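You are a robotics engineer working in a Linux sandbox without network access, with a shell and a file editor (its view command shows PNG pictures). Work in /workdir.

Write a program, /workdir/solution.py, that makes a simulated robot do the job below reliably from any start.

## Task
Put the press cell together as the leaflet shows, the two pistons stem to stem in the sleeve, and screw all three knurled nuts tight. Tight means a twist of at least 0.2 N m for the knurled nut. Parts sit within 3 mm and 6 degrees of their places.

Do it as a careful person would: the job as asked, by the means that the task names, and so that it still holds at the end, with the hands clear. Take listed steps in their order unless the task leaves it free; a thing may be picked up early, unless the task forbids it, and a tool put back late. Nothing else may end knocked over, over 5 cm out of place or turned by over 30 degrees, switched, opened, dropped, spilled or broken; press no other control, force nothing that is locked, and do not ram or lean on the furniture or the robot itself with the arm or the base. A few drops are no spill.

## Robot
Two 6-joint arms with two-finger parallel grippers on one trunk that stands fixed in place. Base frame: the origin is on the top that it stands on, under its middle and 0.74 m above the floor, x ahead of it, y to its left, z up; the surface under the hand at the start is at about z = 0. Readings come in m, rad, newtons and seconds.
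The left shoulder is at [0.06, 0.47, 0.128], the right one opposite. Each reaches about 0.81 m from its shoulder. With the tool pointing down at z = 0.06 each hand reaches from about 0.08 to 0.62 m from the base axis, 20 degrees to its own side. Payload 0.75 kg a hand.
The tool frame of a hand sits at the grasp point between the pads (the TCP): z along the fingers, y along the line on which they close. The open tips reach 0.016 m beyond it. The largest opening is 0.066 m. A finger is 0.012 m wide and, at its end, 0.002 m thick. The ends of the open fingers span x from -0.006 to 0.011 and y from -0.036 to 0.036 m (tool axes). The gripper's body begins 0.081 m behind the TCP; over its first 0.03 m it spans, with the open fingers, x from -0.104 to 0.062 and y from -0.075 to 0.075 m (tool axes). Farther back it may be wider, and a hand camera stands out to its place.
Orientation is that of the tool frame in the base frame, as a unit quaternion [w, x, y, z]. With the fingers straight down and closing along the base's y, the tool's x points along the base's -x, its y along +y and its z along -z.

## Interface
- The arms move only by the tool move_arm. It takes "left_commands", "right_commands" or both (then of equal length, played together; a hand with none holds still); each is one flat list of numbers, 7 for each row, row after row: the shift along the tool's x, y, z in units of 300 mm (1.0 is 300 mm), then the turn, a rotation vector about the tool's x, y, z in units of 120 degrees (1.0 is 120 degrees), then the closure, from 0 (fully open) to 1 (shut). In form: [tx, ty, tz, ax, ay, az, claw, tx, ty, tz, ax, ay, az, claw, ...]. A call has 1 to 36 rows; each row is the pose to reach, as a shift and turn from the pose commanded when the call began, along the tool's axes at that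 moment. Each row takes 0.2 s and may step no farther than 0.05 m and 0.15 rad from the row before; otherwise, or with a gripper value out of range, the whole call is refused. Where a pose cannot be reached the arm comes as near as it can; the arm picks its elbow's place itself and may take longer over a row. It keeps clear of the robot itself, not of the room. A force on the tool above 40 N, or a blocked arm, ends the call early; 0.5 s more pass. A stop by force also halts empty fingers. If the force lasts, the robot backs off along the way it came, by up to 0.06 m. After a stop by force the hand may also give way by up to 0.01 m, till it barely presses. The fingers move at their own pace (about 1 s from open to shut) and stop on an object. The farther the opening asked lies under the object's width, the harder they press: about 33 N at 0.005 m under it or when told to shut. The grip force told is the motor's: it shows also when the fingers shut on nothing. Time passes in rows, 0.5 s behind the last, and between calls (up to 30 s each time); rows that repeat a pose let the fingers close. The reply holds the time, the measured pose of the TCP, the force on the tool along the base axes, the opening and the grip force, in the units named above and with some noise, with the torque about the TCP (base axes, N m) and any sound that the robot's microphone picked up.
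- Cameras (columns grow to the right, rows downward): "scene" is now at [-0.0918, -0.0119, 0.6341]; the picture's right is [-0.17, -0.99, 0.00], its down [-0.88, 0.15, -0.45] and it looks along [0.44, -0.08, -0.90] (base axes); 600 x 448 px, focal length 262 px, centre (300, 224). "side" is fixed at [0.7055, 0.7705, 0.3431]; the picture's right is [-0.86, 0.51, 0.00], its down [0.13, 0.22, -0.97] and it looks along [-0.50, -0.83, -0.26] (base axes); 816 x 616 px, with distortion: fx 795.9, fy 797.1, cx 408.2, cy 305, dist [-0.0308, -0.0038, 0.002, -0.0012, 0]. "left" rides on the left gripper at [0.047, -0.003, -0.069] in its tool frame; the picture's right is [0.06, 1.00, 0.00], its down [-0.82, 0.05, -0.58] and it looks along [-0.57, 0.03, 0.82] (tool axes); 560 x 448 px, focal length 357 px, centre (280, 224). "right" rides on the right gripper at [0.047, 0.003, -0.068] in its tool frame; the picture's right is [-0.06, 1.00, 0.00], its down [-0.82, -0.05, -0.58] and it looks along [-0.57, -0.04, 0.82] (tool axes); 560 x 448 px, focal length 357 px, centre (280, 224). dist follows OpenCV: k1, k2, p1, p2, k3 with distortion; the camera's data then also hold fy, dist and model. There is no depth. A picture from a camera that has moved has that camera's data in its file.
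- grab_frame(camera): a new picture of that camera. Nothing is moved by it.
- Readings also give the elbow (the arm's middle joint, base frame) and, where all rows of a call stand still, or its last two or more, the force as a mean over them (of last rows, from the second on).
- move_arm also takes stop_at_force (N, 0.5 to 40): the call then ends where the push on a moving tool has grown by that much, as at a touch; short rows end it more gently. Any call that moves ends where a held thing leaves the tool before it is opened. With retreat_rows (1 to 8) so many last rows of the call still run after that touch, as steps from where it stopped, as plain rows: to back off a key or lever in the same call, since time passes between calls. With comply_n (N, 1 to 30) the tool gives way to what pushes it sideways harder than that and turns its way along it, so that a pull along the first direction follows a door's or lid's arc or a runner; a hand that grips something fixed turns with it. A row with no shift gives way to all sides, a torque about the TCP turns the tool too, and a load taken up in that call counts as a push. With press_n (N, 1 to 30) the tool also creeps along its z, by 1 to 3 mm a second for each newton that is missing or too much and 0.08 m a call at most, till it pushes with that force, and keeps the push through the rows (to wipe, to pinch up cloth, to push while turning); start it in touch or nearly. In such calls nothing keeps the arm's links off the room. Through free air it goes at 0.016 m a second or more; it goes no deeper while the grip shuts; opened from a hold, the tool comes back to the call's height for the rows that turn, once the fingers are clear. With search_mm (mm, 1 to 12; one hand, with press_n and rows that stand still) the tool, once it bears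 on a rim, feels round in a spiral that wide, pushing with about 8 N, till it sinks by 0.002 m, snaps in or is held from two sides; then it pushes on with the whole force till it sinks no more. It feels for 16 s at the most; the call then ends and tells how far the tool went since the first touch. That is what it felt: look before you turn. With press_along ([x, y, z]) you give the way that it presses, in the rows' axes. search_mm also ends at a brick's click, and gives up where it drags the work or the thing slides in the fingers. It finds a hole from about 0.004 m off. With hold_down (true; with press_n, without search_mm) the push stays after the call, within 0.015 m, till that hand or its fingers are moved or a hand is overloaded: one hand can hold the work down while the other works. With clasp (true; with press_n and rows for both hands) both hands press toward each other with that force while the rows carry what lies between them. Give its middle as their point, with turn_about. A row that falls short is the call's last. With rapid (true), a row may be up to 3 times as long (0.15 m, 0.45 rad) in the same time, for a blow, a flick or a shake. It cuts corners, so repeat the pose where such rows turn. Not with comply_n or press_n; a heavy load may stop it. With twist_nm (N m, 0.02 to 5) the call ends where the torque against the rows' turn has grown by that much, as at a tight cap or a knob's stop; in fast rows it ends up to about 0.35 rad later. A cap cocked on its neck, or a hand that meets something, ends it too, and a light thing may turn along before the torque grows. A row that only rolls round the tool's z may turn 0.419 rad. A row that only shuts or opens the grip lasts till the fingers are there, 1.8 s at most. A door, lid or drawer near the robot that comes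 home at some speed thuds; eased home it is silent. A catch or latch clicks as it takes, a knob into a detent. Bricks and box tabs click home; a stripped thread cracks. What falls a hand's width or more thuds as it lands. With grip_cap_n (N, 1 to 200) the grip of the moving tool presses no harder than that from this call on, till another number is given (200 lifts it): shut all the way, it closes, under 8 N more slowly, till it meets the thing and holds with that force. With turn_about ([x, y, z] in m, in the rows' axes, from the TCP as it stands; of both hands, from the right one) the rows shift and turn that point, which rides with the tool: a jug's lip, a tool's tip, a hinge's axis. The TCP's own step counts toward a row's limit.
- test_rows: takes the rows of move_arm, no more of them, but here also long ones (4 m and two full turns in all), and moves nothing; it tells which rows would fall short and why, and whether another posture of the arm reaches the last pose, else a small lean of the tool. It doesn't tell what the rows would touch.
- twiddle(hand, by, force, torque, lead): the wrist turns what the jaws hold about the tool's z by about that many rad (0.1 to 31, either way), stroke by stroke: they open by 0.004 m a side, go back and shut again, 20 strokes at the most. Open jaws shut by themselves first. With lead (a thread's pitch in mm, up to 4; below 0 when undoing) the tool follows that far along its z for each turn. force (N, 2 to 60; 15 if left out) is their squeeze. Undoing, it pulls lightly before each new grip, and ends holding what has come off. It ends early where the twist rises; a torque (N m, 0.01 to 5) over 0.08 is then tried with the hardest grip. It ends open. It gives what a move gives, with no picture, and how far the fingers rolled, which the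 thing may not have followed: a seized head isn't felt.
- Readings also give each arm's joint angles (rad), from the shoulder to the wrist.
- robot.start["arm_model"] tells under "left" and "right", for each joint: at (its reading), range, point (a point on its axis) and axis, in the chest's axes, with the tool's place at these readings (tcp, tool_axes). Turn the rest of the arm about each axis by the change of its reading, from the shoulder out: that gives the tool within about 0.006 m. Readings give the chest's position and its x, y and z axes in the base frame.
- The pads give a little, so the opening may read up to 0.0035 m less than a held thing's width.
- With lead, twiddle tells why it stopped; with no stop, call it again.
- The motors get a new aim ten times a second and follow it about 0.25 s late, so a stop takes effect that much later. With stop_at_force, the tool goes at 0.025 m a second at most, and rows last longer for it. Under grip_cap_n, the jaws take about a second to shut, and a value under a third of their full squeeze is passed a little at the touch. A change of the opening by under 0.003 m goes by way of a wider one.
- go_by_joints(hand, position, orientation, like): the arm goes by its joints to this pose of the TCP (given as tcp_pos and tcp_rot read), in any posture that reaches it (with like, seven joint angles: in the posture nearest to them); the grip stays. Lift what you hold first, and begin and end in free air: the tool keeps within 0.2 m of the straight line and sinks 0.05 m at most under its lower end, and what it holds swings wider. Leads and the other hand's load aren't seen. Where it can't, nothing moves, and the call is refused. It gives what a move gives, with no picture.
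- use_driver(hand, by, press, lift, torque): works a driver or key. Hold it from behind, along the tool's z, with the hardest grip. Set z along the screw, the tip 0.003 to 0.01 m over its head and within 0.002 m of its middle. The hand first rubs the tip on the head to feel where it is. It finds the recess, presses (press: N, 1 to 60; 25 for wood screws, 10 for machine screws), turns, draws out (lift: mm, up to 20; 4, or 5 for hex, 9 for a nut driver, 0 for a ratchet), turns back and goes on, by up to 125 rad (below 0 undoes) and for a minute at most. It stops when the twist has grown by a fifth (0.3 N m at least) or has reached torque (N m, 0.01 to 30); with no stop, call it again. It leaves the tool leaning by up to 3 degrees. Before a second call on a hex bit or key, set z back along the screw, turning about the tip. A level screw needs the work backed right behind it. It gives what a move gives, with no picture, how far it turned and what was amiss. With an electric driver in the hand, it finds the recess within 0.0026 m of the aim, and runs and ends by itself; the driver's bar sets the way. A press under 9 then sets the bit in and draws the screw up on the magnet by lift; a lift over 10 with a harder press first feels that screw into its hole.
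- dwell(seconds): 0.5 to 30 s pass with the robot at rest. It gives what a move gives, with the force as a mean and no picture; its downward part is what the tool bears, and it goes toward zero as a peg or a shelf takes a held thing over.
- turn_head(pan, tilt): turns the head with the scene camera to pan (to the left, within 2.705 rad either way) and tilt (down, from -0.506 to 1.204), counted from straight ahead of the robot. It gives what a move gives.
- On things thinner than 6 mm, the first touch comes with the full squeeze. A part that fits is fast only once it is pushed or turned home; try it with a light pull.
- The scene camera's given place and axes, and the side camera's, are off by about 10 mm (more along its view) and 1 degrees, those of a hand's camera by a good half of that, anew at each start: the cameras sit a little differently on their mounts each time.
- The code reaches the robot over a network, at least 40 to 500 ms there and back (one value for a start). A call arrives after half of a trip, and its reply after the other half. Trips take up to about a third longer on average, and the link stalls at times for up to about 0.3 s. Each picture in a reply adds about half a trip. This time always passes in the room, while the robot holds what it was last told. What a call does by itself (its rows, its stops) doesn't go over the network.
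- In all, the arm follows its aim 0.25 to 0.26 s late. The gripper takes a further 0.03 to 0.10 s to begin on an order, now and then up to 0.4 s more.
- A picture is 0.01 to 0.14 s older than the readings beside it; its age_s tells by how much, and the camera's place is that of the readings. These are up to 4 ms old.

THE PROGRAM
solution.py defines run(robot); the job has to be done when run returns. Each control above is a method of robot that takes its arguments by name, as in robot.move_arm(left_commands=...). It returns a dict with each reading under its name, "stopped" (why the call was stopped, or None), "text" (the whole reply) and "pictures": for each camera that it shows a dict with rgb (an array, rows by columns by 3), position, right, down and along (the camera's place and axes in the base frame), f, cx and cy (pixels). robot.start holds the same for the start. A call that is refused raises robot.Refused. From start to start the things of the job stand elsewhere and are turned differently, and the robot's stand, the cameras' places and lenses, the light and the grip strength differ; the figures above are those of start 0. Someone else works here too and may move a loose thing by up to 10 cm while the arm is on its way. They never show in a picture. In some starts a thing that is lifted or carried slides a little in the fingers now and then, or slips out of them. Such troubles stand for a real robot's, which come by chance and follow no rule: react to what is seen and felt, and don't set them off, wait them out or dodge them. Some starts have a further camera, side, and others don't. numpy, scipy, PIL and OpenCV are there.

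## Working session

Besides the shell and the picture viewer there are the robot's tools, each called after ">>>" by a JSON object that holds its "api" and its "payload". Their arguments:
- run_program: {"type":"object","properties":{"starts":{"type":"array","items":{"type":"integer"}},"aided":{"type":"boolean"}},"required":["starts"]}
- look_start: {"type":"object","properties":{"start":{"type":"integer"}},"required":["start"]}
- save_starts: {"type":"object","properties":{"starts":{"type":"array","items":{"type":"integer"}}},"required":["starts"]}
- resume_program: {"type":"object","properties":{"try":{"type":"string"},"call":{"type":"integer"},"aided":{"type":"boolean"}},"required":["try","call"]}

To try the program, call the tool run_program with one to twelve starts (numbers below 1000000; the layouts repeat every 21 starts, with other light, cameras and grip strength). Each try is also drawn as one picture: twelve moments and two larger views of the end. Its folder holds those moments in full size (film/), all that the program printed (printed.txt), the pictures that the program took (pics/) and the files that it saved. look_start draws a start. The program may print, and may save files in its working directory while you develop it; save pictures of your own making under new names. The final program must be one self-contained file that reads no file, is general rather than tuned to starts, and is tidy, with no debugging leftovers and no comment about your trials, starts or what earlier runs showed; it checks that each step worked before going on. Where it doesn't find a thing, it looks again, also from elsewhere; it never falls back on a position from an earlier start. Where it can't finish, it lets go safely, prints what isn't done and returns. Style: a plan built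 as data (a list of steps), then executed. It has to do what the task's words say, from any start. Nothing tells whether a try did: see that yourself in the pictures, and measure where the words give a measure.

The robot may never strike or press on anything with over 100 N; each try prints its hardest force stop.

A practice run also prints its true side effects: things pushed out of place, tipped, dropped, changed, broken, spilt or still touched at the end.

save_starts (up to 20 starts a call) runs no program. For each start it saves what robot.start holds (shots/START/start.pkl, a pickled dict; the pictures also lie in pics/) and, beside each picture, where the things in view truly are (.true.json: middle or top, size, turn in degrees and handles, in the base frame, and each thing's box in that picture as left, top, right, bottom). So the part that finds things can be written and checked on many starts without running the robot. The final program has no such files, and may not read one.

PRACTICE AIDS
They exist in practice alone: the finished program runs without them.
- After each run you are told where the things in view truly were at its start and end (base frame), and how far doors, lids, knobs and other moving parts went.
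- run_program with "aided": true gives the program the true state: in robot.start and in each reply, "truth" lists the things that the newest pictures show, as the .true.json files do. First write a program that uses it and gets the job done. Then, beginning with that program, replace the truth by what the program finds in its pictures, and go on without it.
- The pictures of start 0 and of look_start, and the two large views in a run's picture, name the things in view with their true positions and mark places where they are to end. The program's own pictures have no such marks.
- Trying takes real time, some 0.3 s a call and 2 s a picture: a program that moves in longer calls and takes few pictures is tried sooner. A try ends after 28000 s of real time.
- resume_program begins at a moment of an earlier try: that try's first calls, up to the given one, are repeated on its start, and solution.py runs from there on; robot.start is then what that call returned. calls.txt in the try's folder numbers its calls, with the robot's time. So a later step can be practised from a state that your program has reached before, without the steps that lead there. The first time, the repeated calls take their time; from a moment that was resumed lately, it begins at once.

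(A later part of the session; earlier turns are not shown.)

```bash
cd /workdir; python3 -c "
import pickle,json,glob
for s in range(0,25):
    d=pickle.load(open(f'shots/{s}/start.pkl','rb'))
    th={}
    for f in glob.glob(f'shots/{s}/pics/*.true.json'):
        for t in json.load(open(f))['things']:
            th[(t['name'],tuple(t['centre']))]=t
    print('==',s,len(th),list(d['pictures']),d['left_tcp_pos'],d['right_tcp_pos'],d['head pan, tilt'],d['chest position'])
    print('   '+' | '.join('%s %.3f %.3f %.3f y%d t%d'%(t['name'].split()[-1],*t['centre'],t['yaw'],t['tilt']) for k,t in sorted(th.items())))
    if s<4: print({t['name']:t['size'] for t in th.values()})
"
```

```text
== 0 11 ['scene', 'right', 'left', 'side'] [0.3461, 0.0761, 0.2227] [0.3545, -0.2226, 0.2246] [-0.173, 1.108] [-0.0001, -0.0, 0.1281]
   piston 0.042 -0.230 0.018 y99 t0 | piston 0.385 0.025 0.018 y40 t0 | cup 0.110 0.005 0.006 y88 t0 | cup 0.284 0.000 0.006 y117 t180 | nut 0.040 0.075 0.009 y115 t0 | nut 0.220 0.363 0.009 y-88 t0 | nut 0.325 0.150 0.009 y78 t0 | sleeve -0.005 -0.292 0.020 y-13 t0 | base 0.256 -0.127 0.062 y60 t0 | jacket 0.304 -0.260 0.015 y-162 t0 | plate 0.147 0.224 0.006 y-88 t0
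{'press cell base': [0.11, 0.11, 0.125], 'insulating cup': [0.04, 0.04, 0.012], 'cell piston': [0.03, 0.03, 0.036], 'pellet sleeve': [0.024, 0.024, 0.04], 'steel jacket': [0.038, 0.038, 0.03], 'three-armed top plate': [0.101, 0.09, 0.012], 'knurled nut': [0.025, 0.025, 0.018]}
== 1 12 ['scene', 'right', 'left', 'side'] [0.3965, 0.4707, 0.2656] [0.3493, -0.396, 0.2709] [-0.244, 1.115] [0.0001, 0.0001, 0.128]
   piston 0.134 -0.133 0.018 y-109 t0 | piston 0.196 -0.031 0.018 y10 t0 | cup -0.043 -0.096 0.006 y26 t0 | cup 0.297 -0.062 0.006 y-81 t180 | nut 0.215 -0.163 0.009 y165 t0 | nut 0.364 -0.361 0.009 y13 t0 | nut 0.486 -0.059 0.009 y136 t0 | leaflet 0.384 0.194 0.133 y-39 t0 | sleeve 0.058 0.131 0.020 y-142 t0 | base 0.066 -0.228 0.062 y172 t0 | jacket 0.181 0.119 0.015 y-87 t0 | plate 0.380 -0.138 0.006 y-154 t0
{'press cell base': [0.11, 0.11, 0.125], 'insulating cup': [0.04, 0.04, 0.012], 'cell piston': [0.03, 0.03, 0.036], 'pellet sleeve': [0.024, 0.024, 0.04], 'steel jacket': [0.038, 0.038, 0.03], 'three-armed top plate': [0.101, 0.09, 0.012], 'knurled nut': [0.025, 0.025, 0.018], 'leaflet': [0.42, 0.193, 0.265]}
== 2 12 ['scene', 'right', 'left', 'side'] [0.2852, 0.0554, 0.2747] [0.3604, -0.213, 0.2251] [-0.185, 1.068] [-0.0, 0.0, 0.128]
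   piston 0.340 0.305 0.018 y127 t0 | piston 0.391 -0.413 0.018 y152 t0 | cup 0.237 -0.251 0.006 y-127 t180 | cup 0.402 0.130 0.006 y133 t0 | nut 0.199 -0.412 0.009 y124 t0 | nut 0.343 -0.149 0.009 y118 t0 | nut 0.410 -0.309 0.009 y46 t0 | leaflet 0.606 -0.158 0.133 y-86 t0 | sleeve 0.451 0.027 0.020 y15 t0 | base 0.162 -0.064 0.062 y117 t0 | jacket 0.219 0.166 0.015 y-112 t0 | plate 0.350 -0.544 0.006 y176 t0
{'press cell base': [0.11, 0.11, 0.125], 'insulating cup': [0.04, 0.04, 0.012], 'cell piston': [0.03, 0.03, 0.036], 'pellet sleeve': [0.024, 0.024, 0.04], 'steel jacket': [0.038, 0.038, 0.03], 'three-armed top plate': [0.101, 0.09, 0.012], 'knurled nut': [0.025, 0.025, 0.018], 'leaflet': [0.42, 0.193, 0.265]}
== 3 12 ['scene', 'right', 'left', 'side'] [0.3527, 0.0374, 0.2214] [0.3881, -0.2819, 0.2237] [0.086, 0.993] [-0.0001, 0.0, 0.128]
   piston 0.074 -0.061 0.018 y171 t0 | piston 0.436 -0.277 0.018 y-89 t0 | cup 0.231 0.080 0.006 y35 t0 | cup 0.346 -0.136 0.006 y-53 t180 | nut 0.251 -0.178 0.009 y-164 t0 | nut 0.284 -0.342 0.009 y114 t0 | nut 0.464 -0.089 0.009 y-31 t0 | leaflet 0.503 0.101 0.133 y-48 t0 | sleeve 0.132 0.107 0.020 y-4 t0 | base 0.269 -0.036 0.062 y-57 t0 | jacket 0.112 0.269 0.015 y-6 t0 | plate 0.180 -0.255 0.006 y-47 t0
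{'press cell base': [0.11, 0.11, 0.125], 'insulating cup': [0.04, 0.04, 0.012], 'cell piston': [0.03, 0.03, 0.036], 'pellet sleeve': [0.024, 0.024, 0.04], 'steel jacket': [0.038, 0.038, 0.03], 'three-armed top plate': [0.101, 0.09, 0.012], 'knurled nut': [0.025, 0.025, 0.018], 'leaflet': [0.42, 0.193, 0.265]}
== 4 12 ['scene', 'right', 'left', 'side'] [0.2904, 0.0025, 0.2205] [0.3938, -0.4532, 0.2914] [-0.555, 0.935] [0.0001, -0.0, 0.1282]
   piston 0.118 -0.004 0.018 y-44 t0 | piston 0.583 -0.452 0.018 y-118 t0 | cup 0.165 -0.075 0.006 y17 t0 | cup 0.368 -0.297 0.006 y-45 t180 | nut 0.344 -0.235 0.009 y57 t0 | nut 0.422 -0.320 0.009 y84 t0 | nut 0.435 -0.456 0.009 y-22 t0 | leaflet 0.496 0.072 0.133 y-50 t0 | sleeve 0.055 -0.184 0.020 y-7 t0 | base 0.331 -0.095 0.062 y-22 t0 | jacket 0.204 0.036 0.015 y-115 t0 | plate 0.243 -0.365 0.006 y-97 t0
== 5 12 ['scene', 'right', 'left', 'side'] [0.2907, -0.0006, 0.2249] [0.2476, -0.3377, 0.3417] [-0.349, 1.026] [-0.0, -0.0, 0.128]
   piston 0.212 -0.080 0.018 y-91 t0 | piston 0.560 -0.339 0.018 y-46 t0 | cup 0.202 -0.184 0.006 y34 t0 | cup 0.334 -0.250 0.006 y-44 t180 | nut 0.274 -0.425 0.009 y-114 t0 | nut 0.354 -0.436 0.009 y-129 t0 | nut 0.447 -0.349 0.009 y21 t0 | leaflet 0.481 0.050 0.133 y-55 t0 | sleeve 0.112 0.100 0.020 y145 t0 | base 0.078 -0.113 0.062 y-110 t0 | jacket 0.245 0.230 0.015 y25 t0 | plate 0.407 -0.184 0.006 y55 t0
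== 6 12 ['scene', 'right', 'left', 'side'] [0.2902, -0.0043, 0.2181] [0.3012, -0.4402, 0.2842] [-0.321, 0.869] [0.0, 0.0, 0.1279]
   piston 0.169 -0.075 0.018 y-55 t0 | piston 0.278 -0.100 0.018 y-31 t0 | cup 0.268 0.123 0.006 y23 t0 | cup 0.405 -0.195 0.006 y-30 t180 | nut 0.361 -0.477 0.009 y-1 t0 | nut 0.377 -0.103 0.009 y137 t0 | nut 0.402 -0.420 0.009 y-125 t0 | leaflet 0.546 0.032 0.133 y-38 t0 | sleeve 0.160 -0.235 0.020 y78 t0 | base 0.237 -0.376 0.062 y100 t0 | jacket 0.186 -0.010 0.015 y-157 t0 | plate 0.573 -0.342 0.006 y22 t0
== 7 12 ['scene', 'right', 'left', 'side'] [0.3953, 0.4697, 0.2044] [0.3662, -0.4341, 0.3173] [-0.023, 1.157] [-0.0001, 0.0001, 0.1279]
   piston 0.115 -0.131 0.018 y-36 t0 | piston 0.437 -0.132 0.018 y-154 t0 | cup 0.171 0.199 0.006 y61 t0 | cup 0.202 -0.153 0.006 y-49 t180 | nut 0.358 -0.296 0.009 y-95 t0 | nut 0.366 -0.174 0.009 y55 t0 | nut 0.478 -0.327 0.009 y-163 t0 | leaflet 0.463 0.057 0.133 y-41 t0 | sleeve 0.103 -0.030 0.020 y162 t0 | base 0.270 -0.044 0.062 y-77 t0 | jacket 0.124 0.038 0.015 y-70 t0 | plate 0.189 -0.297 0.006 y160 t0
== 8 12 ['scene', 'right', 'left', 'side'] [0.3428, 0.091, 0.2236] [0.3202, -0.152, 0.2448] [0.021, 0.901] [0.0, 0.0001, 0.128]
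   piston 0.223 0.181 0.018 y-35 t0 | piston 0.516 -0.243 0.018 y-6 t0 | cup 0.374 -0.243 0.006 y-55 t180 | cup 0.489 -0.030 0.006 y-103 t0 | nut 0.110 -0.270 0.009 y105 t0 | nut 0.253 -0.241 0.009 y99 t0 | nut 0.507 -0.296 0.009 y66 t0 | leaflet 0.724 -0.104 0.133 y-89 t0 | sleeve 0.240 0.014 0.020 y117 t0 | base 0.460 0.250 0.062 y-76 t0 | jacket 0.179 -0.076 0.015 y87 t0 | plate 0.499 -0.543 0.006 y-150 t0
== 9 12 ['scene', 'right', 'left', 'side'] [0.3957, 0.4708, 0.2042] [0.3307, -0.3518, 0.3128] [-0.225, 1.152] [0.0, 0.0001, 0.1281]
   piston 0.284 -0.034 0.018 y-154 t0 | piston 0.490 -0.213 0.018 y-130 t0 | cup -0.022 0.228 0.006 y-16 t0 | cup 0.201 -0.219 0.006 y-73 t180 | nut 0.303 -0.157 0.009 y108 t0 | nut 0.419 -0.174 0.009 y90 t0 | nut 0.470 -0.151 0.009 y8 t0 | leaflet 0.440 0.123 0.133 y-42 t0 | sleeve 0.097 0.269 0.020 y131 t0 | base 0.137 -0.114 0.062 y50 t0 | jacket 0.147 0.028 0.015 y-62 t0 | plate 0.375 -0.350 0.006 y-125 t0
== 10 12 ['scene', 'right', 'left', 'side'] [0.3968, 0.4697, 0.2804] [0.3351, -0.2895, 0.2853] [-0.609, 1.201] [-0.0, 0.0001, 0.1279]
   piston 0.102 0.004 0.018 y101 t0 | piston 0.161 0.060 0.018 y42 t0 | cup 0.219 -0.064 0.006 y-45 t0 | cup 0.350 -0.223 0.006 y-55 t180 | nut 0.379 -0.148 0.009 y-177 t0 | nut 0.421 -0.090 0.009 y-34 t0 | nut 0.595 -0.107 0.009 y49 t0 | leaflet 0.410 0.172 0.133 y-43 t0 | sleeve 0.308 0.021 0.020 y-127 t0 | base 0.175 -0.191 0.062 y-49 t0 | jacket 0.004 0.111 0.015 y-154 t0 | plate 0.270 -0.357 0.006 y81 t0
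== 11 11 ['scene', 'right', 'left', 'side'] [0.2883, 0.2056, 0.3115] [0.2893, -0.0125, 0.2225] [0.051, 1.204] [-0.0001, -0.0001, 0.1281]
   piston 0.000 0.250 0.018 y-81 t0 | piston 0.147 -0.328 0.018 y-145 t0 | cup 0.155 0.190 0.006 y93 t180 | cup 0.199 -0.077 0.006 y-11 t0 | nut 0.089 0.193 0.009 y144 t0 | nut 0.090 0.092 0.009 y50 t0 | nut 0.174 0.260 0.009 y-77 t0 | sleeve 0.090 -0.042 0.020 y55 t0 | base 0.262 0.129 0.062 y174 t0 | jacket 0.031 -0.226 0.015 y63 t0 | plate -0.056 0.167 0.006 y-179 t0
== 12 12 ['scene', 'right', 'left', 'side'] [0.2894, 0.0216, 0.2595] [0.3116, -0.2797, 0.3037] [-0.529, 1.04] [-0.0, -0.0, 0.1279]
   piston 0.037 -0.323 0.018 y-120 t0 | piston 0.225 -0.063 0.018 y178 t0 | cup 0.128 0.001 0.006 y-180 t0 | cup 0.233 -0.354 0.006 y-124 t180 | nut 0.089 -0.204 0.009 y156 t0 | nut 0.299 -0.277 0.009 y141 t0 | nut 0.410 -0.375 0.009 y178 t0 | leaflet 0.552 -0.147 0.133 y-89 t0 | sleeve 0.401 -0.140 0.020 y64 t0 | base 0.382 0.048 0.062 y-89 t0 | jacket 0.152 0.058 0.015 y-89 t0 | plate 0.209 -0.596 0.006 y-149 t0
== 13 11 ['scene', 'right', 'left', 'side'] [0.3956, 0.4696, 0.2046] [0.3148, -0.4016, 0.3145] [-0.072, 1.154] [0.0, -0.0, 0.128]
   piston 0.070 -0.161 0.018 y-175 t0 | piston 0.284 -0.295 0.018 y151 t0 | cup 0.020 0.138 0.006 y63 t0 | cup 0.397 -0.204 0.006 y-75 t180 | nut 0.329 -0.153 0.009 y47 t0 | nut 0.377 -0.430 0.009 y-140 t0 | nut 0.588 -0.308 0.009 y155 t0 | sleeve 0.236 -0.156 0.020 y-37 t0 | base 0.199 -0.026 0.062 y-172 t0 | jacket 0.131 0.138 0.015 y128 t0 | plate 0.138 -0.281 0.006 y-106 t0
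== 14 12 ['scene', 'right', 'left', 'side'] [0.3467, 0.0734, 0.2231] [0.3649, -0.2058, 0.2246] [-0.375, 1.084] [0.0001, -0.0002, 0.1278]
   piston 0.396 -0.352 0.018 y125 t0 | piston 0.573 -0.063 0.018 y-159 t0 | cup 0.400 -0.221 0.006 y-119 t180 | cup 0.470 0.113 0.006 y-106 t0 | nut 0.209 -0.090 0.009 y57 t0 | nut 0.464 -0.252 0.009 y-48 t0 | nut 0.479 -0.371 0.009 y24 t0 | leaflet 0.714 -0.023 0.133 y-88 t0 | sleeve 0.214 0.044 0.020 y118 t0 | base 0.321 0.066 0.062 y162 t0 | jacket 0.473 0.024 0.015 y146 t0 | plate 0.383 -0.070 0.006 y4 t0
== 15 11 ['scene', 'right', 'left', 'side'] [0.2706, 0.2287, 0.3081] [0.396, -0.4696, 0.2044] [0.042, 1.11] [0.0, 0.0002, 0.1281]
   piston 0.083 -0.077 0.018 y-93 t0 | piston 0.108 -0.017 0.018 y140 t0 | cup -0.026 -0.142 0.006 y-2 t0 | cup 0.069 0.121 0.006 y119 t180 | nut 0.046 0.265 0.009 y-178 t0 | nut 0.104 0.229 0.009 y-120 t0 | nut 0.212 0.337 0.009 y-47 t0 | sleeve 0.047 -0.323 0.020 y177 t0 | base 0.276 0.013 0.062 y-9 t0 | jacket 0.132 -0.318 0.015 y71 t0 | plate 0.189 -0.167 0.006 y-127 t0
== 16 12 ['scene', 'right', 'left', 'side'] [0.3484, 0.0643, 0.2224] [0.3319, -0.2974, 0.2617] [-0.195, 1.066] [0.0001, 0.0001, 0.1279]
   piston 0.171 -0.348 0.018 y109 t0 | piston 0.190 0.203 0.018 y31 t0 | cup 0.244 0.028 0.006 y-71 t0 | cup 0.328 -0.192 0.006 y-29 t180 | nut 0.216 -0.316 0.009 y144 t0 | nut 0.414 -0.151 0.009 y-89 t0 | nut 0.549 -0.366 0.009 y-49 t0 | leaflet 0.460 0.117 0.133 y-45 t0 | sleeve 0.161 0.005 0.020 y-86 t0 | base 0.200 -0.106 0.062 y160 t0 | jacket 0.121 0.251 0.015 y163 t0 | plate 0.435 -0.309 0.006 y52 t0
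== 17 11 ['scene', 'right', 'left', 'side'] [0.3954, 0.4707, 0.204] [0.3345, -0.3815, 0.3337] [-0.222, 1.096] [-0.0001, 0.0, 0.1279]
   piston 0.121 -0.265 0.018 y-59 t0 | piston 0.175 0.159 0.018 y-151 t0 | cup 0.145 -0.357 0.006 y114 t0 | cup 0.302 -0.113 0.006 y108 t180 | nut 0.160 0.282 0.009 y179 t0 | nut 0.193 -0.074 0.009 y-165 t0 | nut 0.380 -0.063 0.009 y-16 t0 | sleeve -0.023 -0.252 0.020 y79 t0 | base 0.096 -0.139 0.062 y89 t0 | jacket 0.259 -0.189 0.015 y-129 t0 | plate 0.328 0.148 0.006 y168 t0
== 18 12 ['scene', 'right', 'left', 'side'] [0.2893, 0.0122, 0.2224] [0.3173, -0.2732, 0.2729] [-0.426, 1.014] [0.0, -0.0, 0.1279]
   piston 0.303 -0.031 0.018 y-49 t0 | piston 0.356 -0.466 0.018 y156 t0 | cup 0.152 -0.195 0.006 y-33 t180 | cup 0.330 -0.103 0.006 y-47 t0 | nut 0.199 -0.042 0.009 y105 t0 | nut 0.357 -0.196 0.009 y-132 t0 | nut 0.428 -0.239 0.009 y90 t0 | leaflet 0.427 0.118 0.133 y-39 t0 | sleeve 0.098 0.066 0.020 y-136 t0 | base 0.088 -0.093 0.062 y150 t0 | jacket 0.217 0.045 0.015 y149 t0 | plate 0.608 -0.270 0.006 y-145 t0
== 19 12 ['scene', 'right', 'left', 'side'] [0.3268, 0.1367, 0.2234] [0.316, -0.1601, 0.2247] [-0.096, 1.056] [-0.0, -0.0001, 0.128]
   piston 0.131 0.140 0.018 y91 t0 | piston 0.220 -0.416 0.018 y164 t0 | cup 0.137 -0.136 0.006 y49 t0 | cup 0.298 -0.194 0.006 y-28 t180 | nut 0.209 -0.160 0.009 y-98 t0 | nut 0.353 -0.103 0.009 y-53 t0 | nut 0.377 -0.273 0.009 y173 t0 | leaflet 0.447 0.159 0.133 y-43 t0 | sleeve -0.023 0.230 0.020 y-138 t0 | base 0.269 0.055 0.062 y137 t0 | jacket 0.100 0.212 0.015 y34 t0 | plate 0.491 -0.149 0.006 y54 t0
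== 20 12 ['scene', 'right', 'left', 'side'] [0.3965, 0.4699, 0.2598] [0.361, -0.4691, 0.2637] [-0.136, 0.97] [-0.0, -0.0, 0.128]
   piston 0.223 -0.070 0.018 y-27 t0 | piston 0.237 -0.165 0.018 y139 t0 | cup 0.267 -0.295 0.006 y-97 t180 | cup 0.467 0.182 0.006 y71 t0 | nut 0.241 -0.459 0.009 y161 t0 | nut 0.246 -0.393 0.009 y-56 t0 | nut 0.278 -0.237 0.009 y-5 t0 | leaflet 0.631 -0.152 0.133 y-98 t0 | sleeve 0.313 -0.180 0.020 y-136 t0 | base 0.228 0.118 0.062 y134 t0 | jacket 0.364 -0.023 0.015 y-147 t0 | plate 0.402 -0.397 0.006 y86 t0
== 21 11 ['scene', 'right', 'left', 'side'] [0.3368, 0.1098, 0.2234] [0.2998, -0.1893, 0.2898] [0.154, 1.201] [-0.0, -0.0001, 0.1278]
   piston 0.042 -0.230 0.018 y99 t0 | piston 0.385 0.025 0.018 y40 t0 | cup 0.110 0.005 0.006 y88 t0 | cup 0.284 0.000 0.006 y117 t180 | nut 0.040 0.075 0.009 y115 t0 | nut 0.220 0.363 0.009 y-88 t0 | nut 0.325 0.150 0.009 y78 t0 | sleeve -0.005 -0.292 0.020 y-13 t0 | base 0.256 -0.127 0.062 y60 t0 | jacket 0.304 -0.260 0.015 y-162 t0 | plate 0.147 0.224 0.006 y-88 t0
== 22 12 ['scene', 'right', 'left', 'side'] [0.3969, 0.4708, 0.2962] [0.339, -0.4819, 0.301] [-0.333, 1.161] [-0.0001, 0.0, 0.1279]
   piston 0.134 -0.133 0.018 y-109 t0 | piston 0.196 -0.031 0.018 y10 t0 | cup -0.043 -0.096 0.006 y26 t0 | cup 0.297 -0.062 0.006 y-81 t180 | nut 0.215 -0.162 0.009 y165 t0 | nut 0.365 -0.361 0.009 y13 t0 | nut 0.486 -0.058 0.009 y136 t0 | leaflet 0.384 0.194 0.133 y-39 t0 | sleeve 0.058 0.131 0.020 y-142 t0 | base 0.066 -0.228 0.062 y172 t0 | jacket 0.181 0.119 0.015 y-87 t0 | plate 0.380 -0.138 0.006 y-154 t0
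== 23 12 ['scene', 'right', 'left', 'side'] [0.35, 0.0576, 0.2226] [0.2942, -0.1976, 0.3065] [-0.171, 1.07] [-0.0, 0.0001, 0.1279]
   piston 0.341 0.305 0.018 y127 t0 | piston 0.391 -0.413 0.018 y152 t0 | cup 0.236 -0.251 0.006 y-127 t180 | cup 0.402 0.130 0.006 y133 t0 | nut 0.199 -0.412 0.009 y124 t0 | nut 0.343 -0.149 0.009 y118 t0 | nut 0.410 -0.309 0.009 y46 t0 | leaflet 0.606 -0.158 0.133 y-86 t0 | sleeve 0.451 0.026 0.020 y15 t0 | base 0.162 -0.064 0.062 y117 t0 | jacket 0.219 0.166 0.015 y-112 t0 | plate 0.349 -0.544 0.006 y176 t0
== 24 12 ['scene', 'right', 'left', 'side'] [0.3536, 0.0343, 0.2213] [0.3, -0.292, 0.3315] [0.009, 1.094] [0.0001, 0.0001, 0.128]
   piston 0.074 -0.061 0.018 y171 t0 | piston 0.436 -0.277 0.018 y-89 t0 | cup 0.231 0.080 0.006 y35 t0 | cup 0.346 -0.136 0.006 y-53 t180 | nut 0.251 -0.178 0.009 y-164 t0 | nut 0.284 -0.342 0.009 y114 t0 | nut 0.464 -0.088 0.009 y-31 t0 | leaflet 0.503 0.101 0.133 y-48 t0 | sleeve 0.132 0.107 0.020 y-4 t0 | base 0.269 -0.036 0.062 y-57 t0 | jacket 0.112 0.269 0.015 y-6 t0 | plate 0.181 -0.255 0.006 y-47 t0
```

```bash
cd /workdir; python3 -c "
import cv2,numpy as np
for k,(a,b) in enumerate([(1,10),(10,19)]):
    ims=[cv2.imread(f'shots/{s}/pics/000_scene.png') for s in range(a,b)]
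    for s,im in zip(range(a,b),ims): cv2.putText(im,str(s),(5,25),0,1,(0,255,255),2)
    cv2.imwrite(f'v/m{k}.png',np.vstack([np.hstack(ims[i:i+3]) for i in (0,3,6)]))
"
```

```text
(no output)
```

View /workdir/v/m0.png

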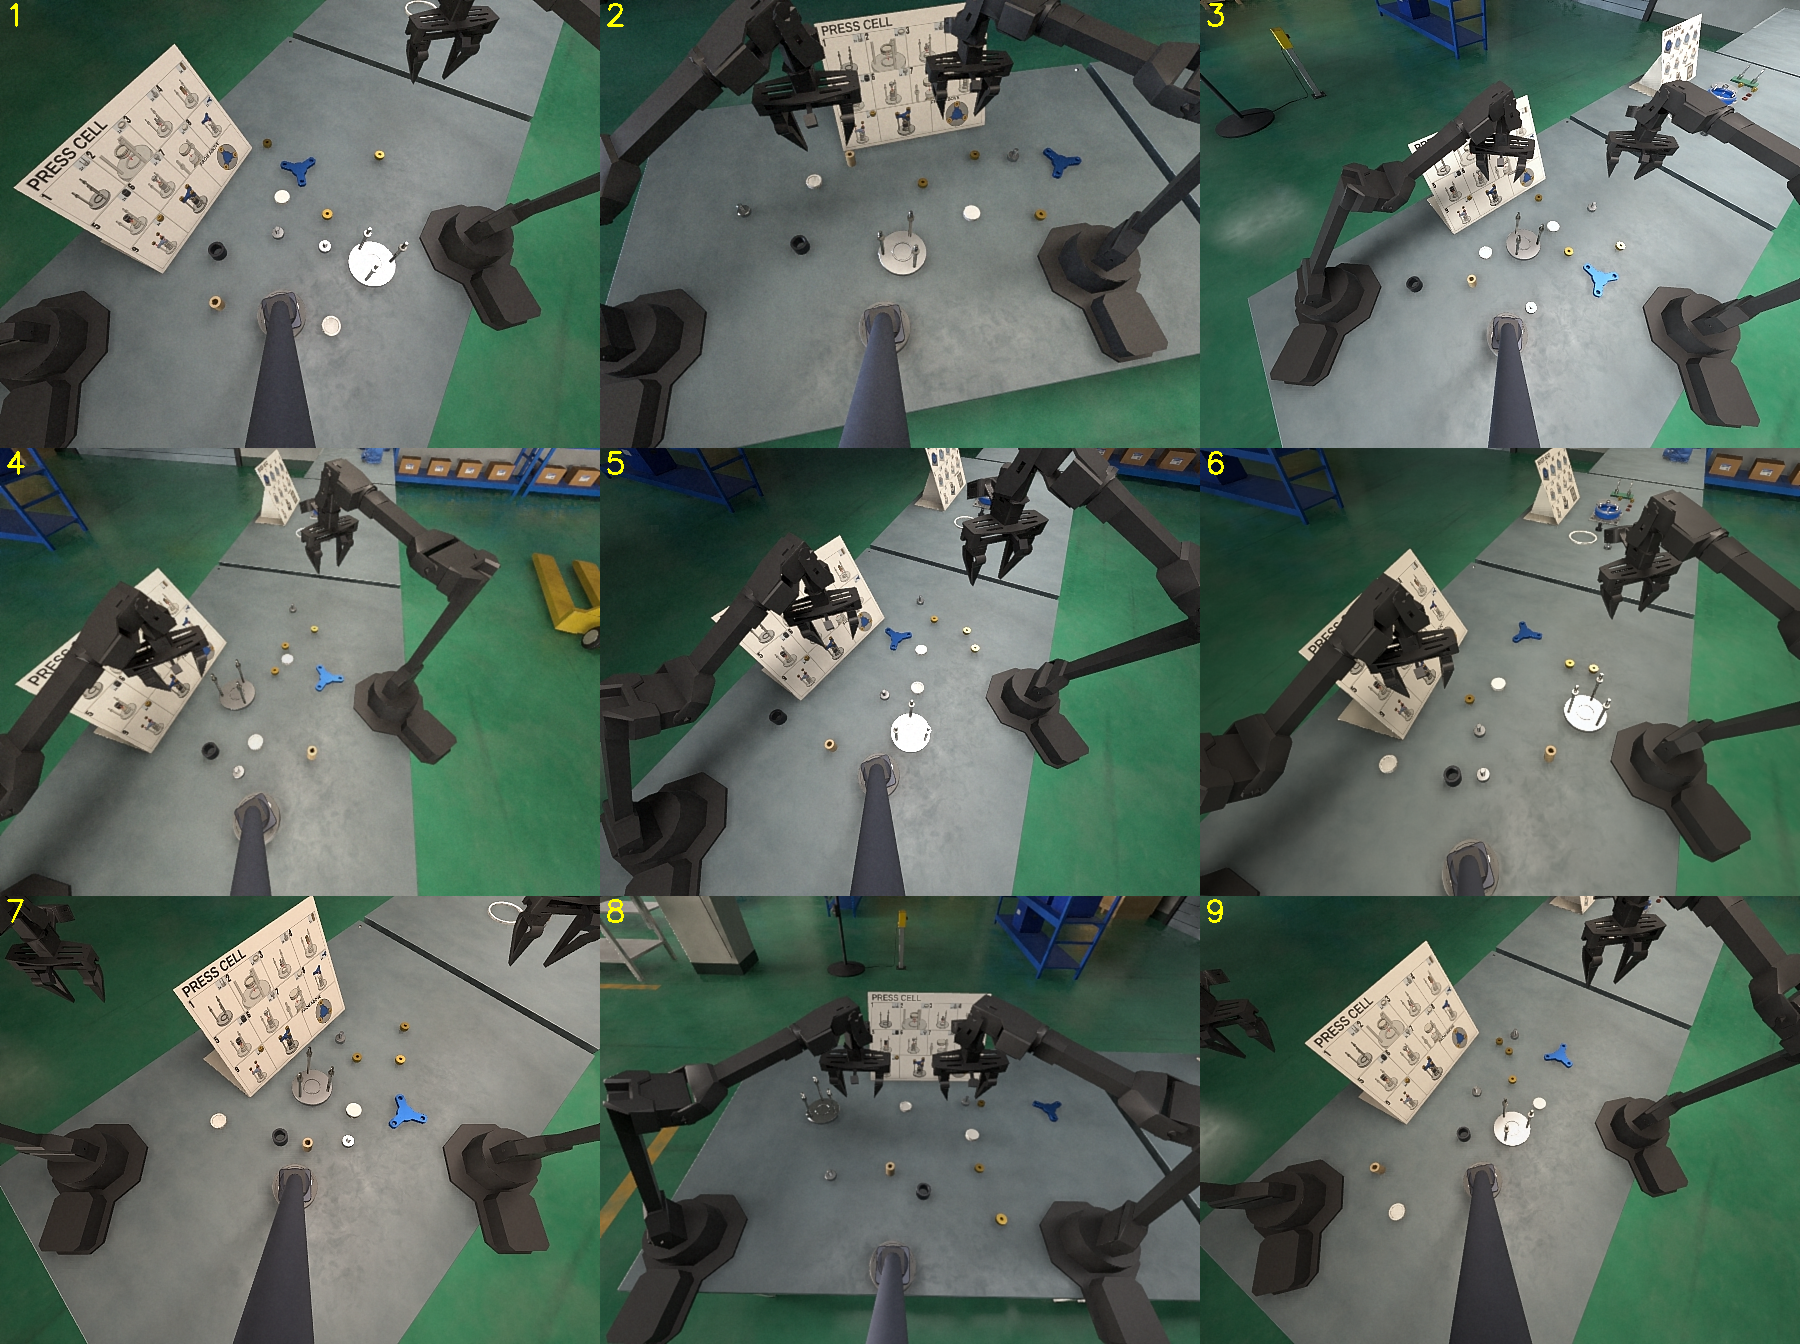

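View /workdir/v/m1.png

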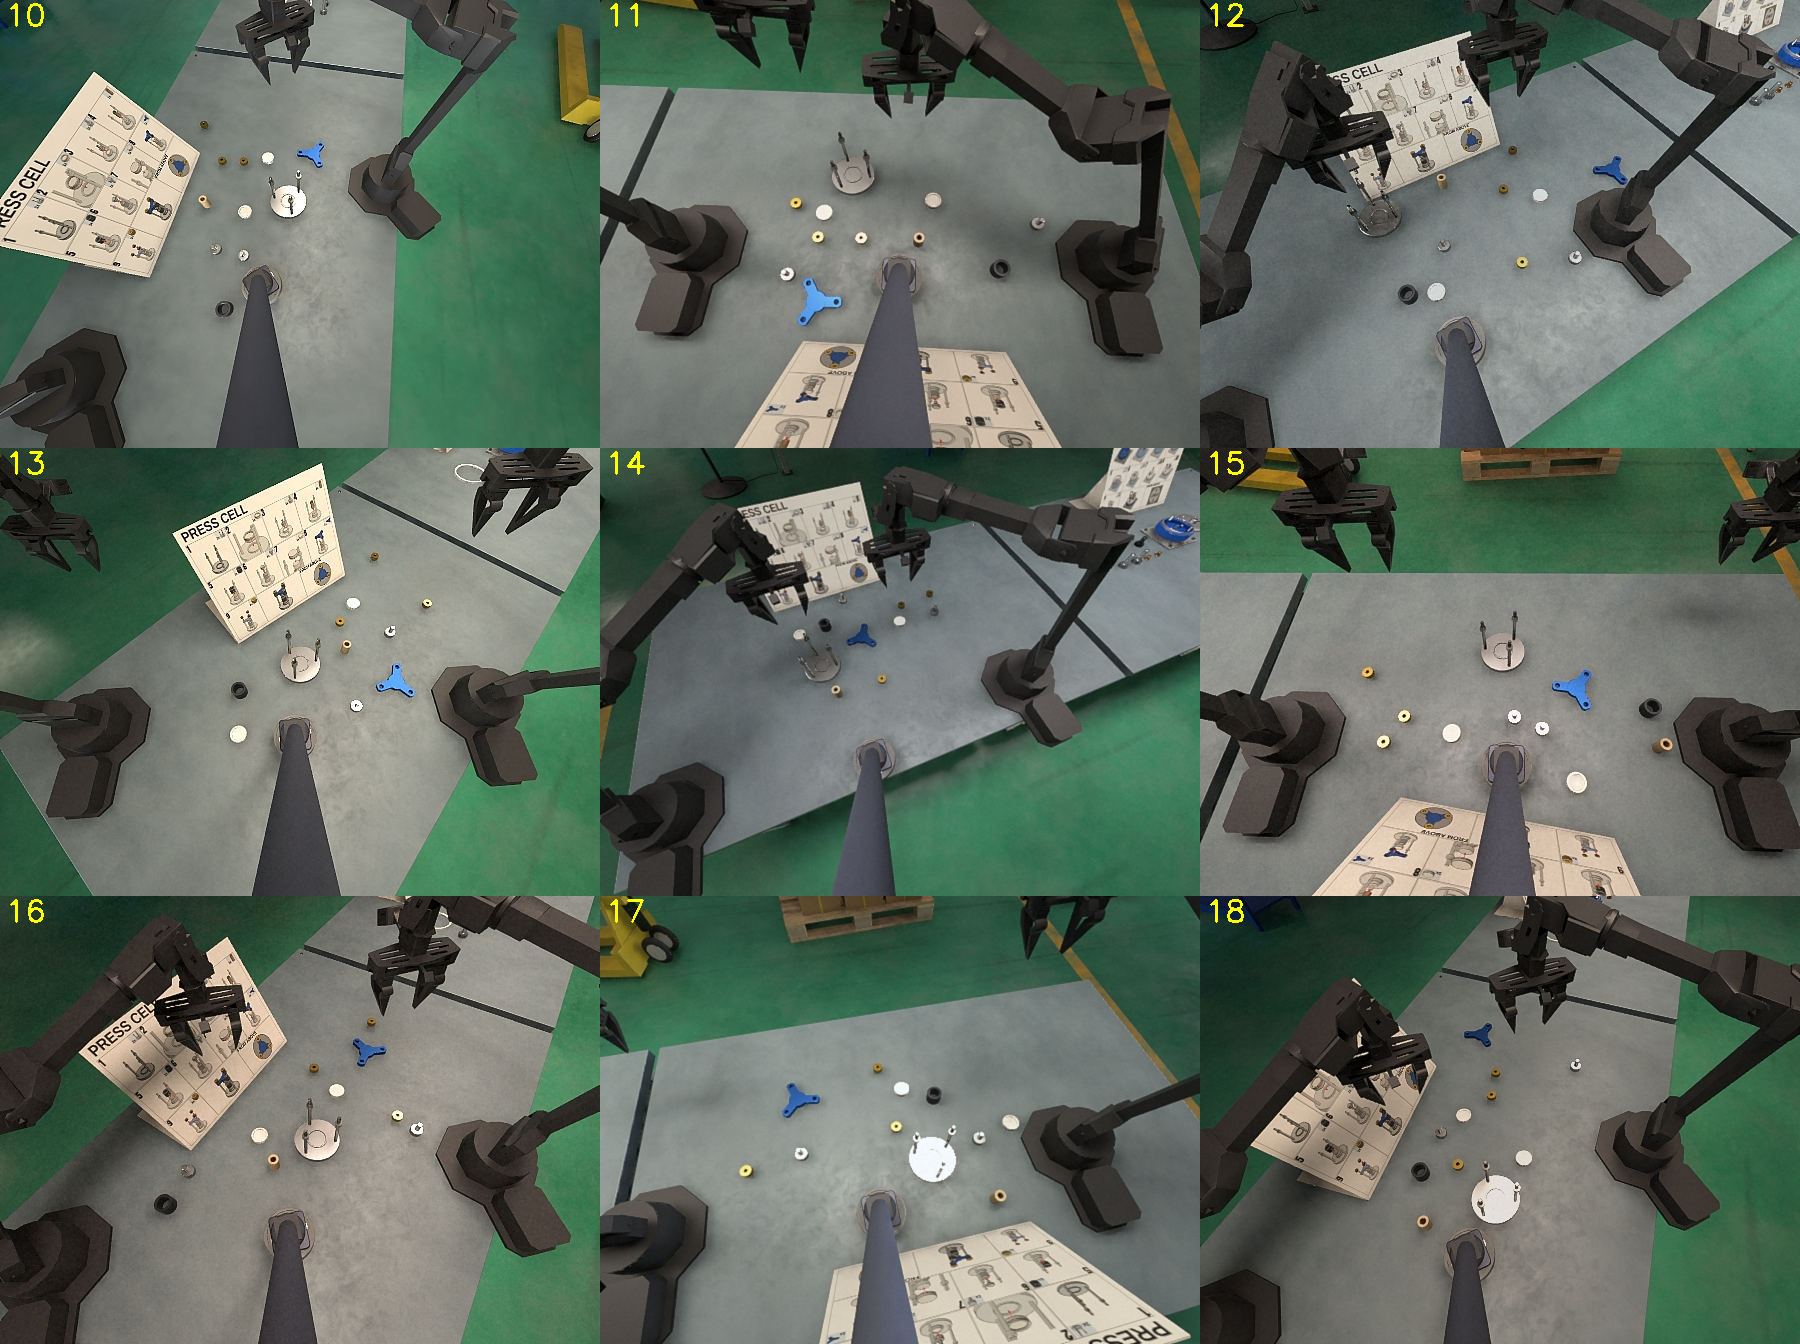

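>>> {"api": "look_start", "payload": {"start": 7}}

```text
time_s: 0.0
left_tcp_pos: [0.3953, 0.4697, 0.2044]
left_tcp_rot: [-0.005, 0.0, 1.0, 0.001]
left_wrist_force: [0.3, 0.4, -0.6]
left_moment: [-0.04, -0.02, 0.04]
left_grip_width: 0.0661
left_gripper_force: 0.0
left_joint angles: [0.002, -0.068, 0.0, 1.731, -0.002, 1.492, 0.002]
left_elbow: [0.099, 0.4698, 0.4311]
right_tcp_pos: [0.3662, -0.4341, 0.3173]
right_tcp_rot: [-0.005, 0.0, 1.0, -0.002]
right_wrist_force: [0.4, -0.9, 0.0]
right_moment: [-0.04, 0.04, 0.0]
right_grip_width: 0.0661
right_gripper_force: 0.0
right_joint angles: [0.117, -0.124, 0.0, 1.41, -0.002, 1.866, 0.117]
right_elbow: [0.082, -0.467, 0.4332]
chest position: [-0.0001, 0.0001, 0.1279]
chest axes: [[1.0, 0.0, 0.0], [0.0, 1.0, 0.0], [0.0, 0.0, 1.0]]
head pan, tilt: [-0.023, 1.157]
pictures: runs/003_start7/pics/000_scene.png, runs/003_start7/pics/000_right.png, runs/003_start7/pics/000_left.png, runs/003_start7/pics/000_side.png
```

View /workdir/runs/003_start7/pics/000_side.png

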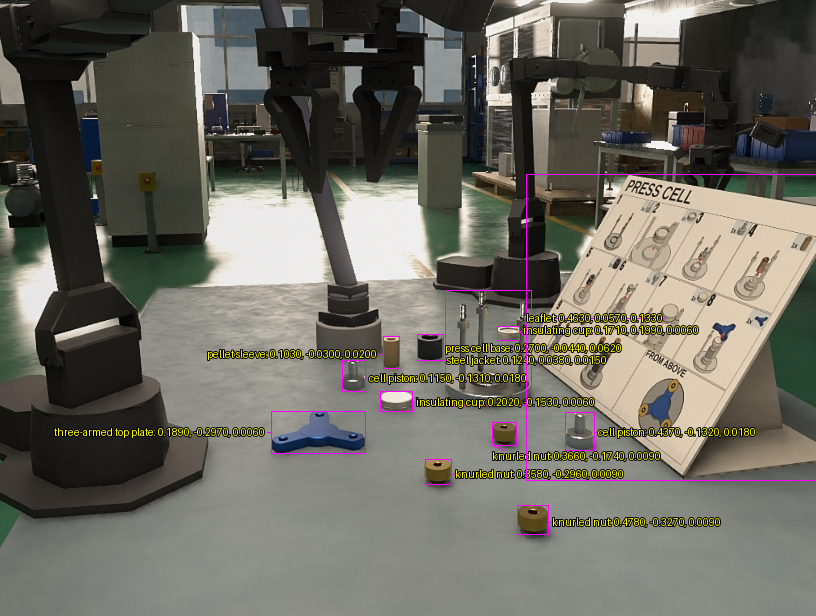

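View /workdir/runs/003_start7/pics/000_scene.png

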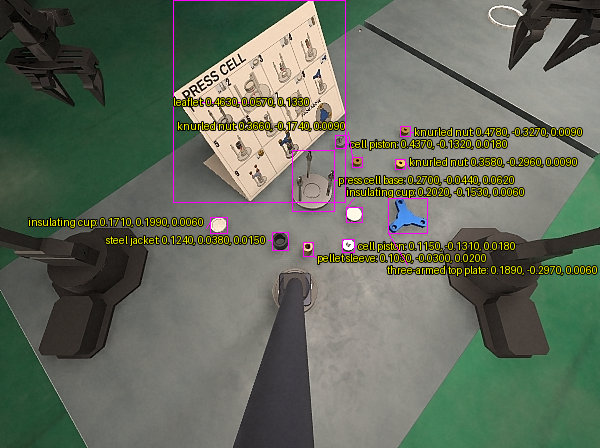

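```bash
cd /workdir; python3 --version; pip list 2>/dev/null | head -50; which gcc g++ cc; lscpu | grep -E "Model name|Flags" | cut -c1-300; df -h /workdir | tail -1
cat > solution.py <<'EOF'
import time, numpy as np
def run(robot):
    def show(tag, r, t0):
        print('---', tag, 'real %.2f' % (time.time()-t0), list(r.keys()), list(r.get('pictures', {})))
        print(r['text'])
    print([a for a in dir(robot) if not a.startswith('_')])
    t=time.time(); show('hold', robot.move_arm(right_commands=[0,0,0,0,0,0,0]*2), t)
    t=time.time(); show('up', robot.move_arm(right_commands=[0,0,-0.1,0,0,0,0, 0,0,-0.2,0,0,0,0.5]), t)
    t=time.time(); show('grab', robot.grab_frame(camera='right'), t)
    t=time.time(); show('grab', robot.grab_frame(camera='scene'), t)
    t=time.time(); show('test', robot.test_rows(right_commands=[-2,0,0,0,0,0,0]), t)
    t=time.time(); show('dwell', robot.dwell(seconds=10), t)
    t=time.time(); show('gbj', robot.go_by_joints(hand='right', position=[0.3,-0.3,0.3], orientation=[0,0,1,0]), t)
    t=time.time(); show('head', robot.turn_head(pan=0.3, tilt=1.2), t)
    t=time.time(); show('long', robot.move_arm(right_commands=[0,0,0,0,0,0,0]*36), t)
EOF
```

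```text
Python 3.13.15
/dev/vda        252G  1.6G   80G   2% /which: no gcc in (/usr/local/sbin:/usr/local/bin:/usr/sbin:/usr/bin:/sbin:/bin)
which: no g++ in (/usr/local/sbin:/usr/local/bin:/usr/sbin:/usr/bin:/sbin:/bin)
which: no cc in (/usr/local/sbin:/usr/local/bin:/usr/sbin:/usr/bin:/sbin:/bin)
bash: lscpu: command not found
```

>>> {"api": "run_program", "payload": {"starts": [0], "aided": true}}

```text
start 0: the program ran to its end; ended at 25 s after 9 calls; force stops 0; side effects: none; picture: runs/004_start0/film.png
truly, at the start (base frame, m): press cell base middle [0.256, -0.127, 0.062], turned 60.0 degrees; insulating cup middle [0.11, 0.005, 0.006], turned 88.0 degrees; cell piston middle [0.042, -0.23, 0.018], turned 99.0 degrees; pellet sleeve middle [-0.005, -0.292, 0.02], turned -13.0 degrees; steel jacket middle [0.304, -0.26, 0.015], turned -162.0 degrees; cell piston middle [0.385, 0.025, 0.018], turned 40.0 degrees; insulating cup middle [0.284, 0.0, 0.006], turned 117.0 degrees; three-armed top plate middle [0.147, 0.224, 0.006], turned -88.0 degrees; knurled nut middle [0.325, 0.15, 0.009], turned 78.0 degrees; knurled nut middle [0.04, 0.075, 0.009], turned 115.0 degrees; knurled nut middle [0.22, 0.363, 0.009], turned -88.0 degrees
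truly, at the end (base frame, m): press cell base middle [0.256, -0.127, 0.062], turned 60.0 degrees; insulating cup middle [0.11, 0.005, 0.006], turned 88.0 degrees; cell piston middle [0.042, -0.23, 0.018], turned 99.0 degrees; pellet sleeve middle [-0.005, -0.292, 0.02], turned -13.0 degrees; steel jacket middle [0.304, -0.26, 0.015], turned -162.0 degrees; cell piston middle [0.385, 0.025, 0.018], turned 40.0 degrees; insulating cup middle [0.284, 0.0, 0.006], turned 117.0 degrees; three-armed top plate middle [0.147, 0.224, 0.006], turned -88.0 degrees; knurled nut middle [0.325, 0.15, 0.009], turned 78.0 degrees; knurled nut middle [0.04, 0.075, 0.009], turned 115.0 degrees; knurled nut middle [0.22, 0.363, 0.009], turned -88.0 degrees
_tcp_rot', 'left_wrist_force', 'left_moment', 'left_grip_width', 'left_gripper_force', 'left_joint angles', 'left_elbow', 'right_tcp_pos', 'right_tcp_rot', 'right_wrist_force', 'right_moment', 'right_grip_width', 'right_gripper_force', 'right_joint angles', 'right_elbow', 'chest position', 'chest axes', 'head pan, tilt', 'truth', 'pictures'] []
time_s: 15.9
left_tcp_pos: [0.3458, 0.0763, 0.2221]
left_tcp_rot: [-0.004, 0.001, 1.0, 0.006]
left_wrist_force: [1.7, -1.9, 1.6]
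left_moment: [0.05, 0.02, 0.01]
left_grip_width: 0.0659
left_gripper_force: 0.0
left_joint angles: [0.942, 0.496, 0.0, 0.88, 0.002, 1.782, 0.941]
left_elbow: [0.1751, 0.3119, 0.3631]
right_tcp_pos: [0.3034, -0.2968, 0.2925]
right_tcp_rot: [-0.011, 0.001, 1.0, -0.008]
right_wrist_force: [7.4, 6.2, 7.4]
right_moment: [-0.03, 0.12, 0.0]
right_grip_width: 0.033
right_gripper_force: 0.0
right_joint angles: [0.618, -0.164, 0.0, 1.539, 0.0, 1.792, 0.62]
right_elbow: [0.068, -0.464, 0.4341]
chest position: [-0.0001, -0.0, 0.1281]
chest axes: [[1.0, 0.0, 0.0], [0.0, 1.0, 0.0], [0.0, 0.0, 1.0]]
head pan, tilt: [0.302, 1.201]
--- long real 4.37 ['stopped', 'text', 'time_s', 'left_tcp_pos', 'left_tcp_rot', 'left_wrist_force', 'left_mean force', 'left_moment', 'left_grip_width', 'left_gripper_force', 'left_joint angles', 'left_elbow', 'right_tcp_pos', 'right_tcp_rot', 'right_wrist_force', 'right_mean force', 'right_moment', 'right_grip_width', 'right_gripper_force', 'right_joint angles', 'right_elbow', "right joints allow a turn about the tool's z of", 'chest position', 'chest axes', 'head pan, tilt', 'truth', 'pictures'] []
time_s: 25.0
left_tcp_pos: [0.3457, 0.0763, 0.2222]
left_tcp_rot: [-0.004, 0.001, 1.0, 0.006]
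left_wrist_force: [1.5, -1.1, -0.1]
left_mean force: [0.75, -1.25, 0.6]
left_moment: [0.04, 0.02, 0.04]
left_grip_width: 0.0659
left_gripper_force: 0.0
left_joint angles: [0.942, 0.496, 0.0, 0.88, 0.002, 1.782, 0.941]
left_elbow: [0.1751, 0.3119, 0.364]
right_tcp_pos: [0.3035, -0.2966, 0.2914]
right_tcp_rot: [-0.01, 0.001, 1.0, -0.006]
right_wrist_force: [2.6, 2.4, 1.5]
right_mean force: [2.79, 2.33, 3.7]
right_moment: [-0.13, 0.14, -0.02]
right_grip_width: 0.0659
right_gripper_force: 0.1
right_joint angles: [0.618, -0.166, 0.0, 1.545, 0.002, 1.787, 0.62]
right_elbow: [0.068, -0.4649, 0.4342]
right joints allow a turn about the tool's z of: [2.443, -3.665]
chest position: [-0.0001, -0.0, 0.1281]
chest axes: [[1.0, 0.0, 0.0], [0.0, 1.0, 0.0], [0.0, 0.0, 1.0]]
head pan, tilt: [0.302, 1.201]
```

```bash
cd /workdir; ls -R runs/004_start0 | head -40; cat runs/004_start0/calls.txt | cut -c1-200; grep -v -E "^left|chest|head pan" runs/004_start0/printed.txt | sed -E "s/\['stopped.*'pictures'\]//" | cut -c1-400; python3 -c "
import pkgutil; print([m.name for m in pkgutil.iter_modules() if 'site-packages' in str(m.module_finder)])"
```

```text
runs/004_start0:
calls.txt
film
film.png
pics
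printed.txt
solution.py

runs/004_start0/film:
00_0s.png
01_0s.png
02_3s.png
03_3s.png
04_3s.png
05_13s.png
06_13s.png
07_25s.png
08_25s.png
09_25s.png
10_25s.png
11_25s.png

runs/004_start0/pics:
000_left.json
000_left.png
000_right.json
000_right.png
000_scene.json
000_scene.png
000_side.json
000_side.png
003_right.json
003_right.png
004_scene.json
004_scene.png
1 1.0 s move_arm
2 2.5 s move_arm
3 2.6 s grab_frame
4 2.7 s grab_frame
5 2.8 s test_rows
6 13.4 s dwell
7 14.5 s go_by_joints
8 15.9 s turn_head
9 25.0 s move_arm
['Refused', 'start']
time_s: 1.0
right_tcp_pos: [0.3543, -0.2222, 0.2246]
right_tcp_rot: [-0.004, -0.001, 1.0, -0.003]
right_wrist_force: [-1.1, -0.2, 0.8]
right_mean force: [-0.57, -0.13, -0.61]
right_moment: [0.0, -0.09, 0.02]
right_grip_width: 0.0659
right_gripper_force: 0.0
right_joint angles: [0.7, 0.093, 0.0, 1.468, 0.002, 1.592, 0.698]
right_elbow: [0.127, -0.414, 0.421]
right joints allow a turn about the tool's z of: [2.269, -3.665]
time_s: 2.5
right_tcp_pos: [0.3532, -0.2229, 0.286]
right_tcp_rot: [-0.001, -0.001, 1.0, 0.0]
right_wrist_force: [-10.0, -7.1, -10.2]
right_moment: [0.26, -0.22, 0.02]
right_grip_width: 0.033
right_gripper_force: 0.1
right_joint angles: [0.7, 0.106, 0.0, 1.243, 0.002, 1.794, 0.696]
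right_elbow: [0.13, -0.4109, 0.4199]
right joints allow a turn about the tool's z of: [2.269, -3.665]
--- grab real 0.77  ['right']
taken
--- grab real 0.75  ['scene']
taken
--- test real 0.28  []
right hand would fall short: row 1 (row 1: joint 5 at its end (1 is at the shoulder); short by 0.474 m and 0.0 rad; no clear posture reaches the last pose from here)
time_s: 13.4
right_tcp_pos: [0.3539, -0.2225, 0.2871]
right_tcp_rot: [0.0, -0.001, 1.0, 0.0]
right_wrist_force: [-4.3, -3.9, -4.1]
right_mean force: [-6.35, -5.48, -5.59]
right_moment: [0.19, -0.08, 0.0]
right_grip_width: 0.033
right_gripper_force: 0.1
right_joint angles: [0.7, 0.108, 0.0, 1.236, 0.002, 1.796, 0.696]
right_elbow: [0.13, -0.4109, 0.4199]
time_s: 14.5
right_tcp_pos: [0.3042, -0.296, 0.2932]
right_tcp_rot: [-0.01, 0.0, 1.0, -0.007]
right_wrist_force: [8.1, 6.7, 6.8]
right_moment: [-0.01, 0.05, -0.05]
right_grip_width: 0.033
right_gripper_force: 0.0
right_joint angles: [0.62, -0.162, 0.0, 1.534, 0.0, 1.792, 0.62]
right_elbow: [0.068, -0.464, 0.4341]
time_s: 15.9
right_tcp_pos: [0.3034, -0.2968, 0.2925]
right_tcp_rot: [-0.011, 0.001, 1.0, -0.008]
right_wrist_force: [7.4, 6.2, 7.4]
right_moment: [-0.03, 0.12, 0.0]
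right_grip_width: 0.033
right_gripper_force: 0.0
right_joint angles: [0.618, -0.164, 0.0, 1.539, 0.0, 1.792, 0.62]
right_elbow: [0.068, -0.464, 0.4341]
time_s: 25.0
right_tcp_pos: [0.3035, -0.2966, 0.2914]
right_tcp_rot: [-0.01, 0.001, 1.0, -0.006]
right_wrist_force: [2.6, 2.4, 1.5]
right_mean force: [2.79, 2.33, 3.7]
right_moment: [-0.13, 0.14, -0.02]
right_grip_width: 0.0659
right_gripper_force: 0.1
right_joint angles: [0.618, -0.166, 0.0, 1.545, 0.002, 1.787, 0.62]
right_elbow: [0.068, -0.4649, 0.4342]
right joints allow a turn about the tool's z of: [2.443, -3.665]
['OpenGL', 'PIL', 'absl', 'etils', 'fsspec', 'glfw', 'importlib_resources', 'mujoco', 'numpy', 'scipy', 'typing_extensions', 'zipp']
```

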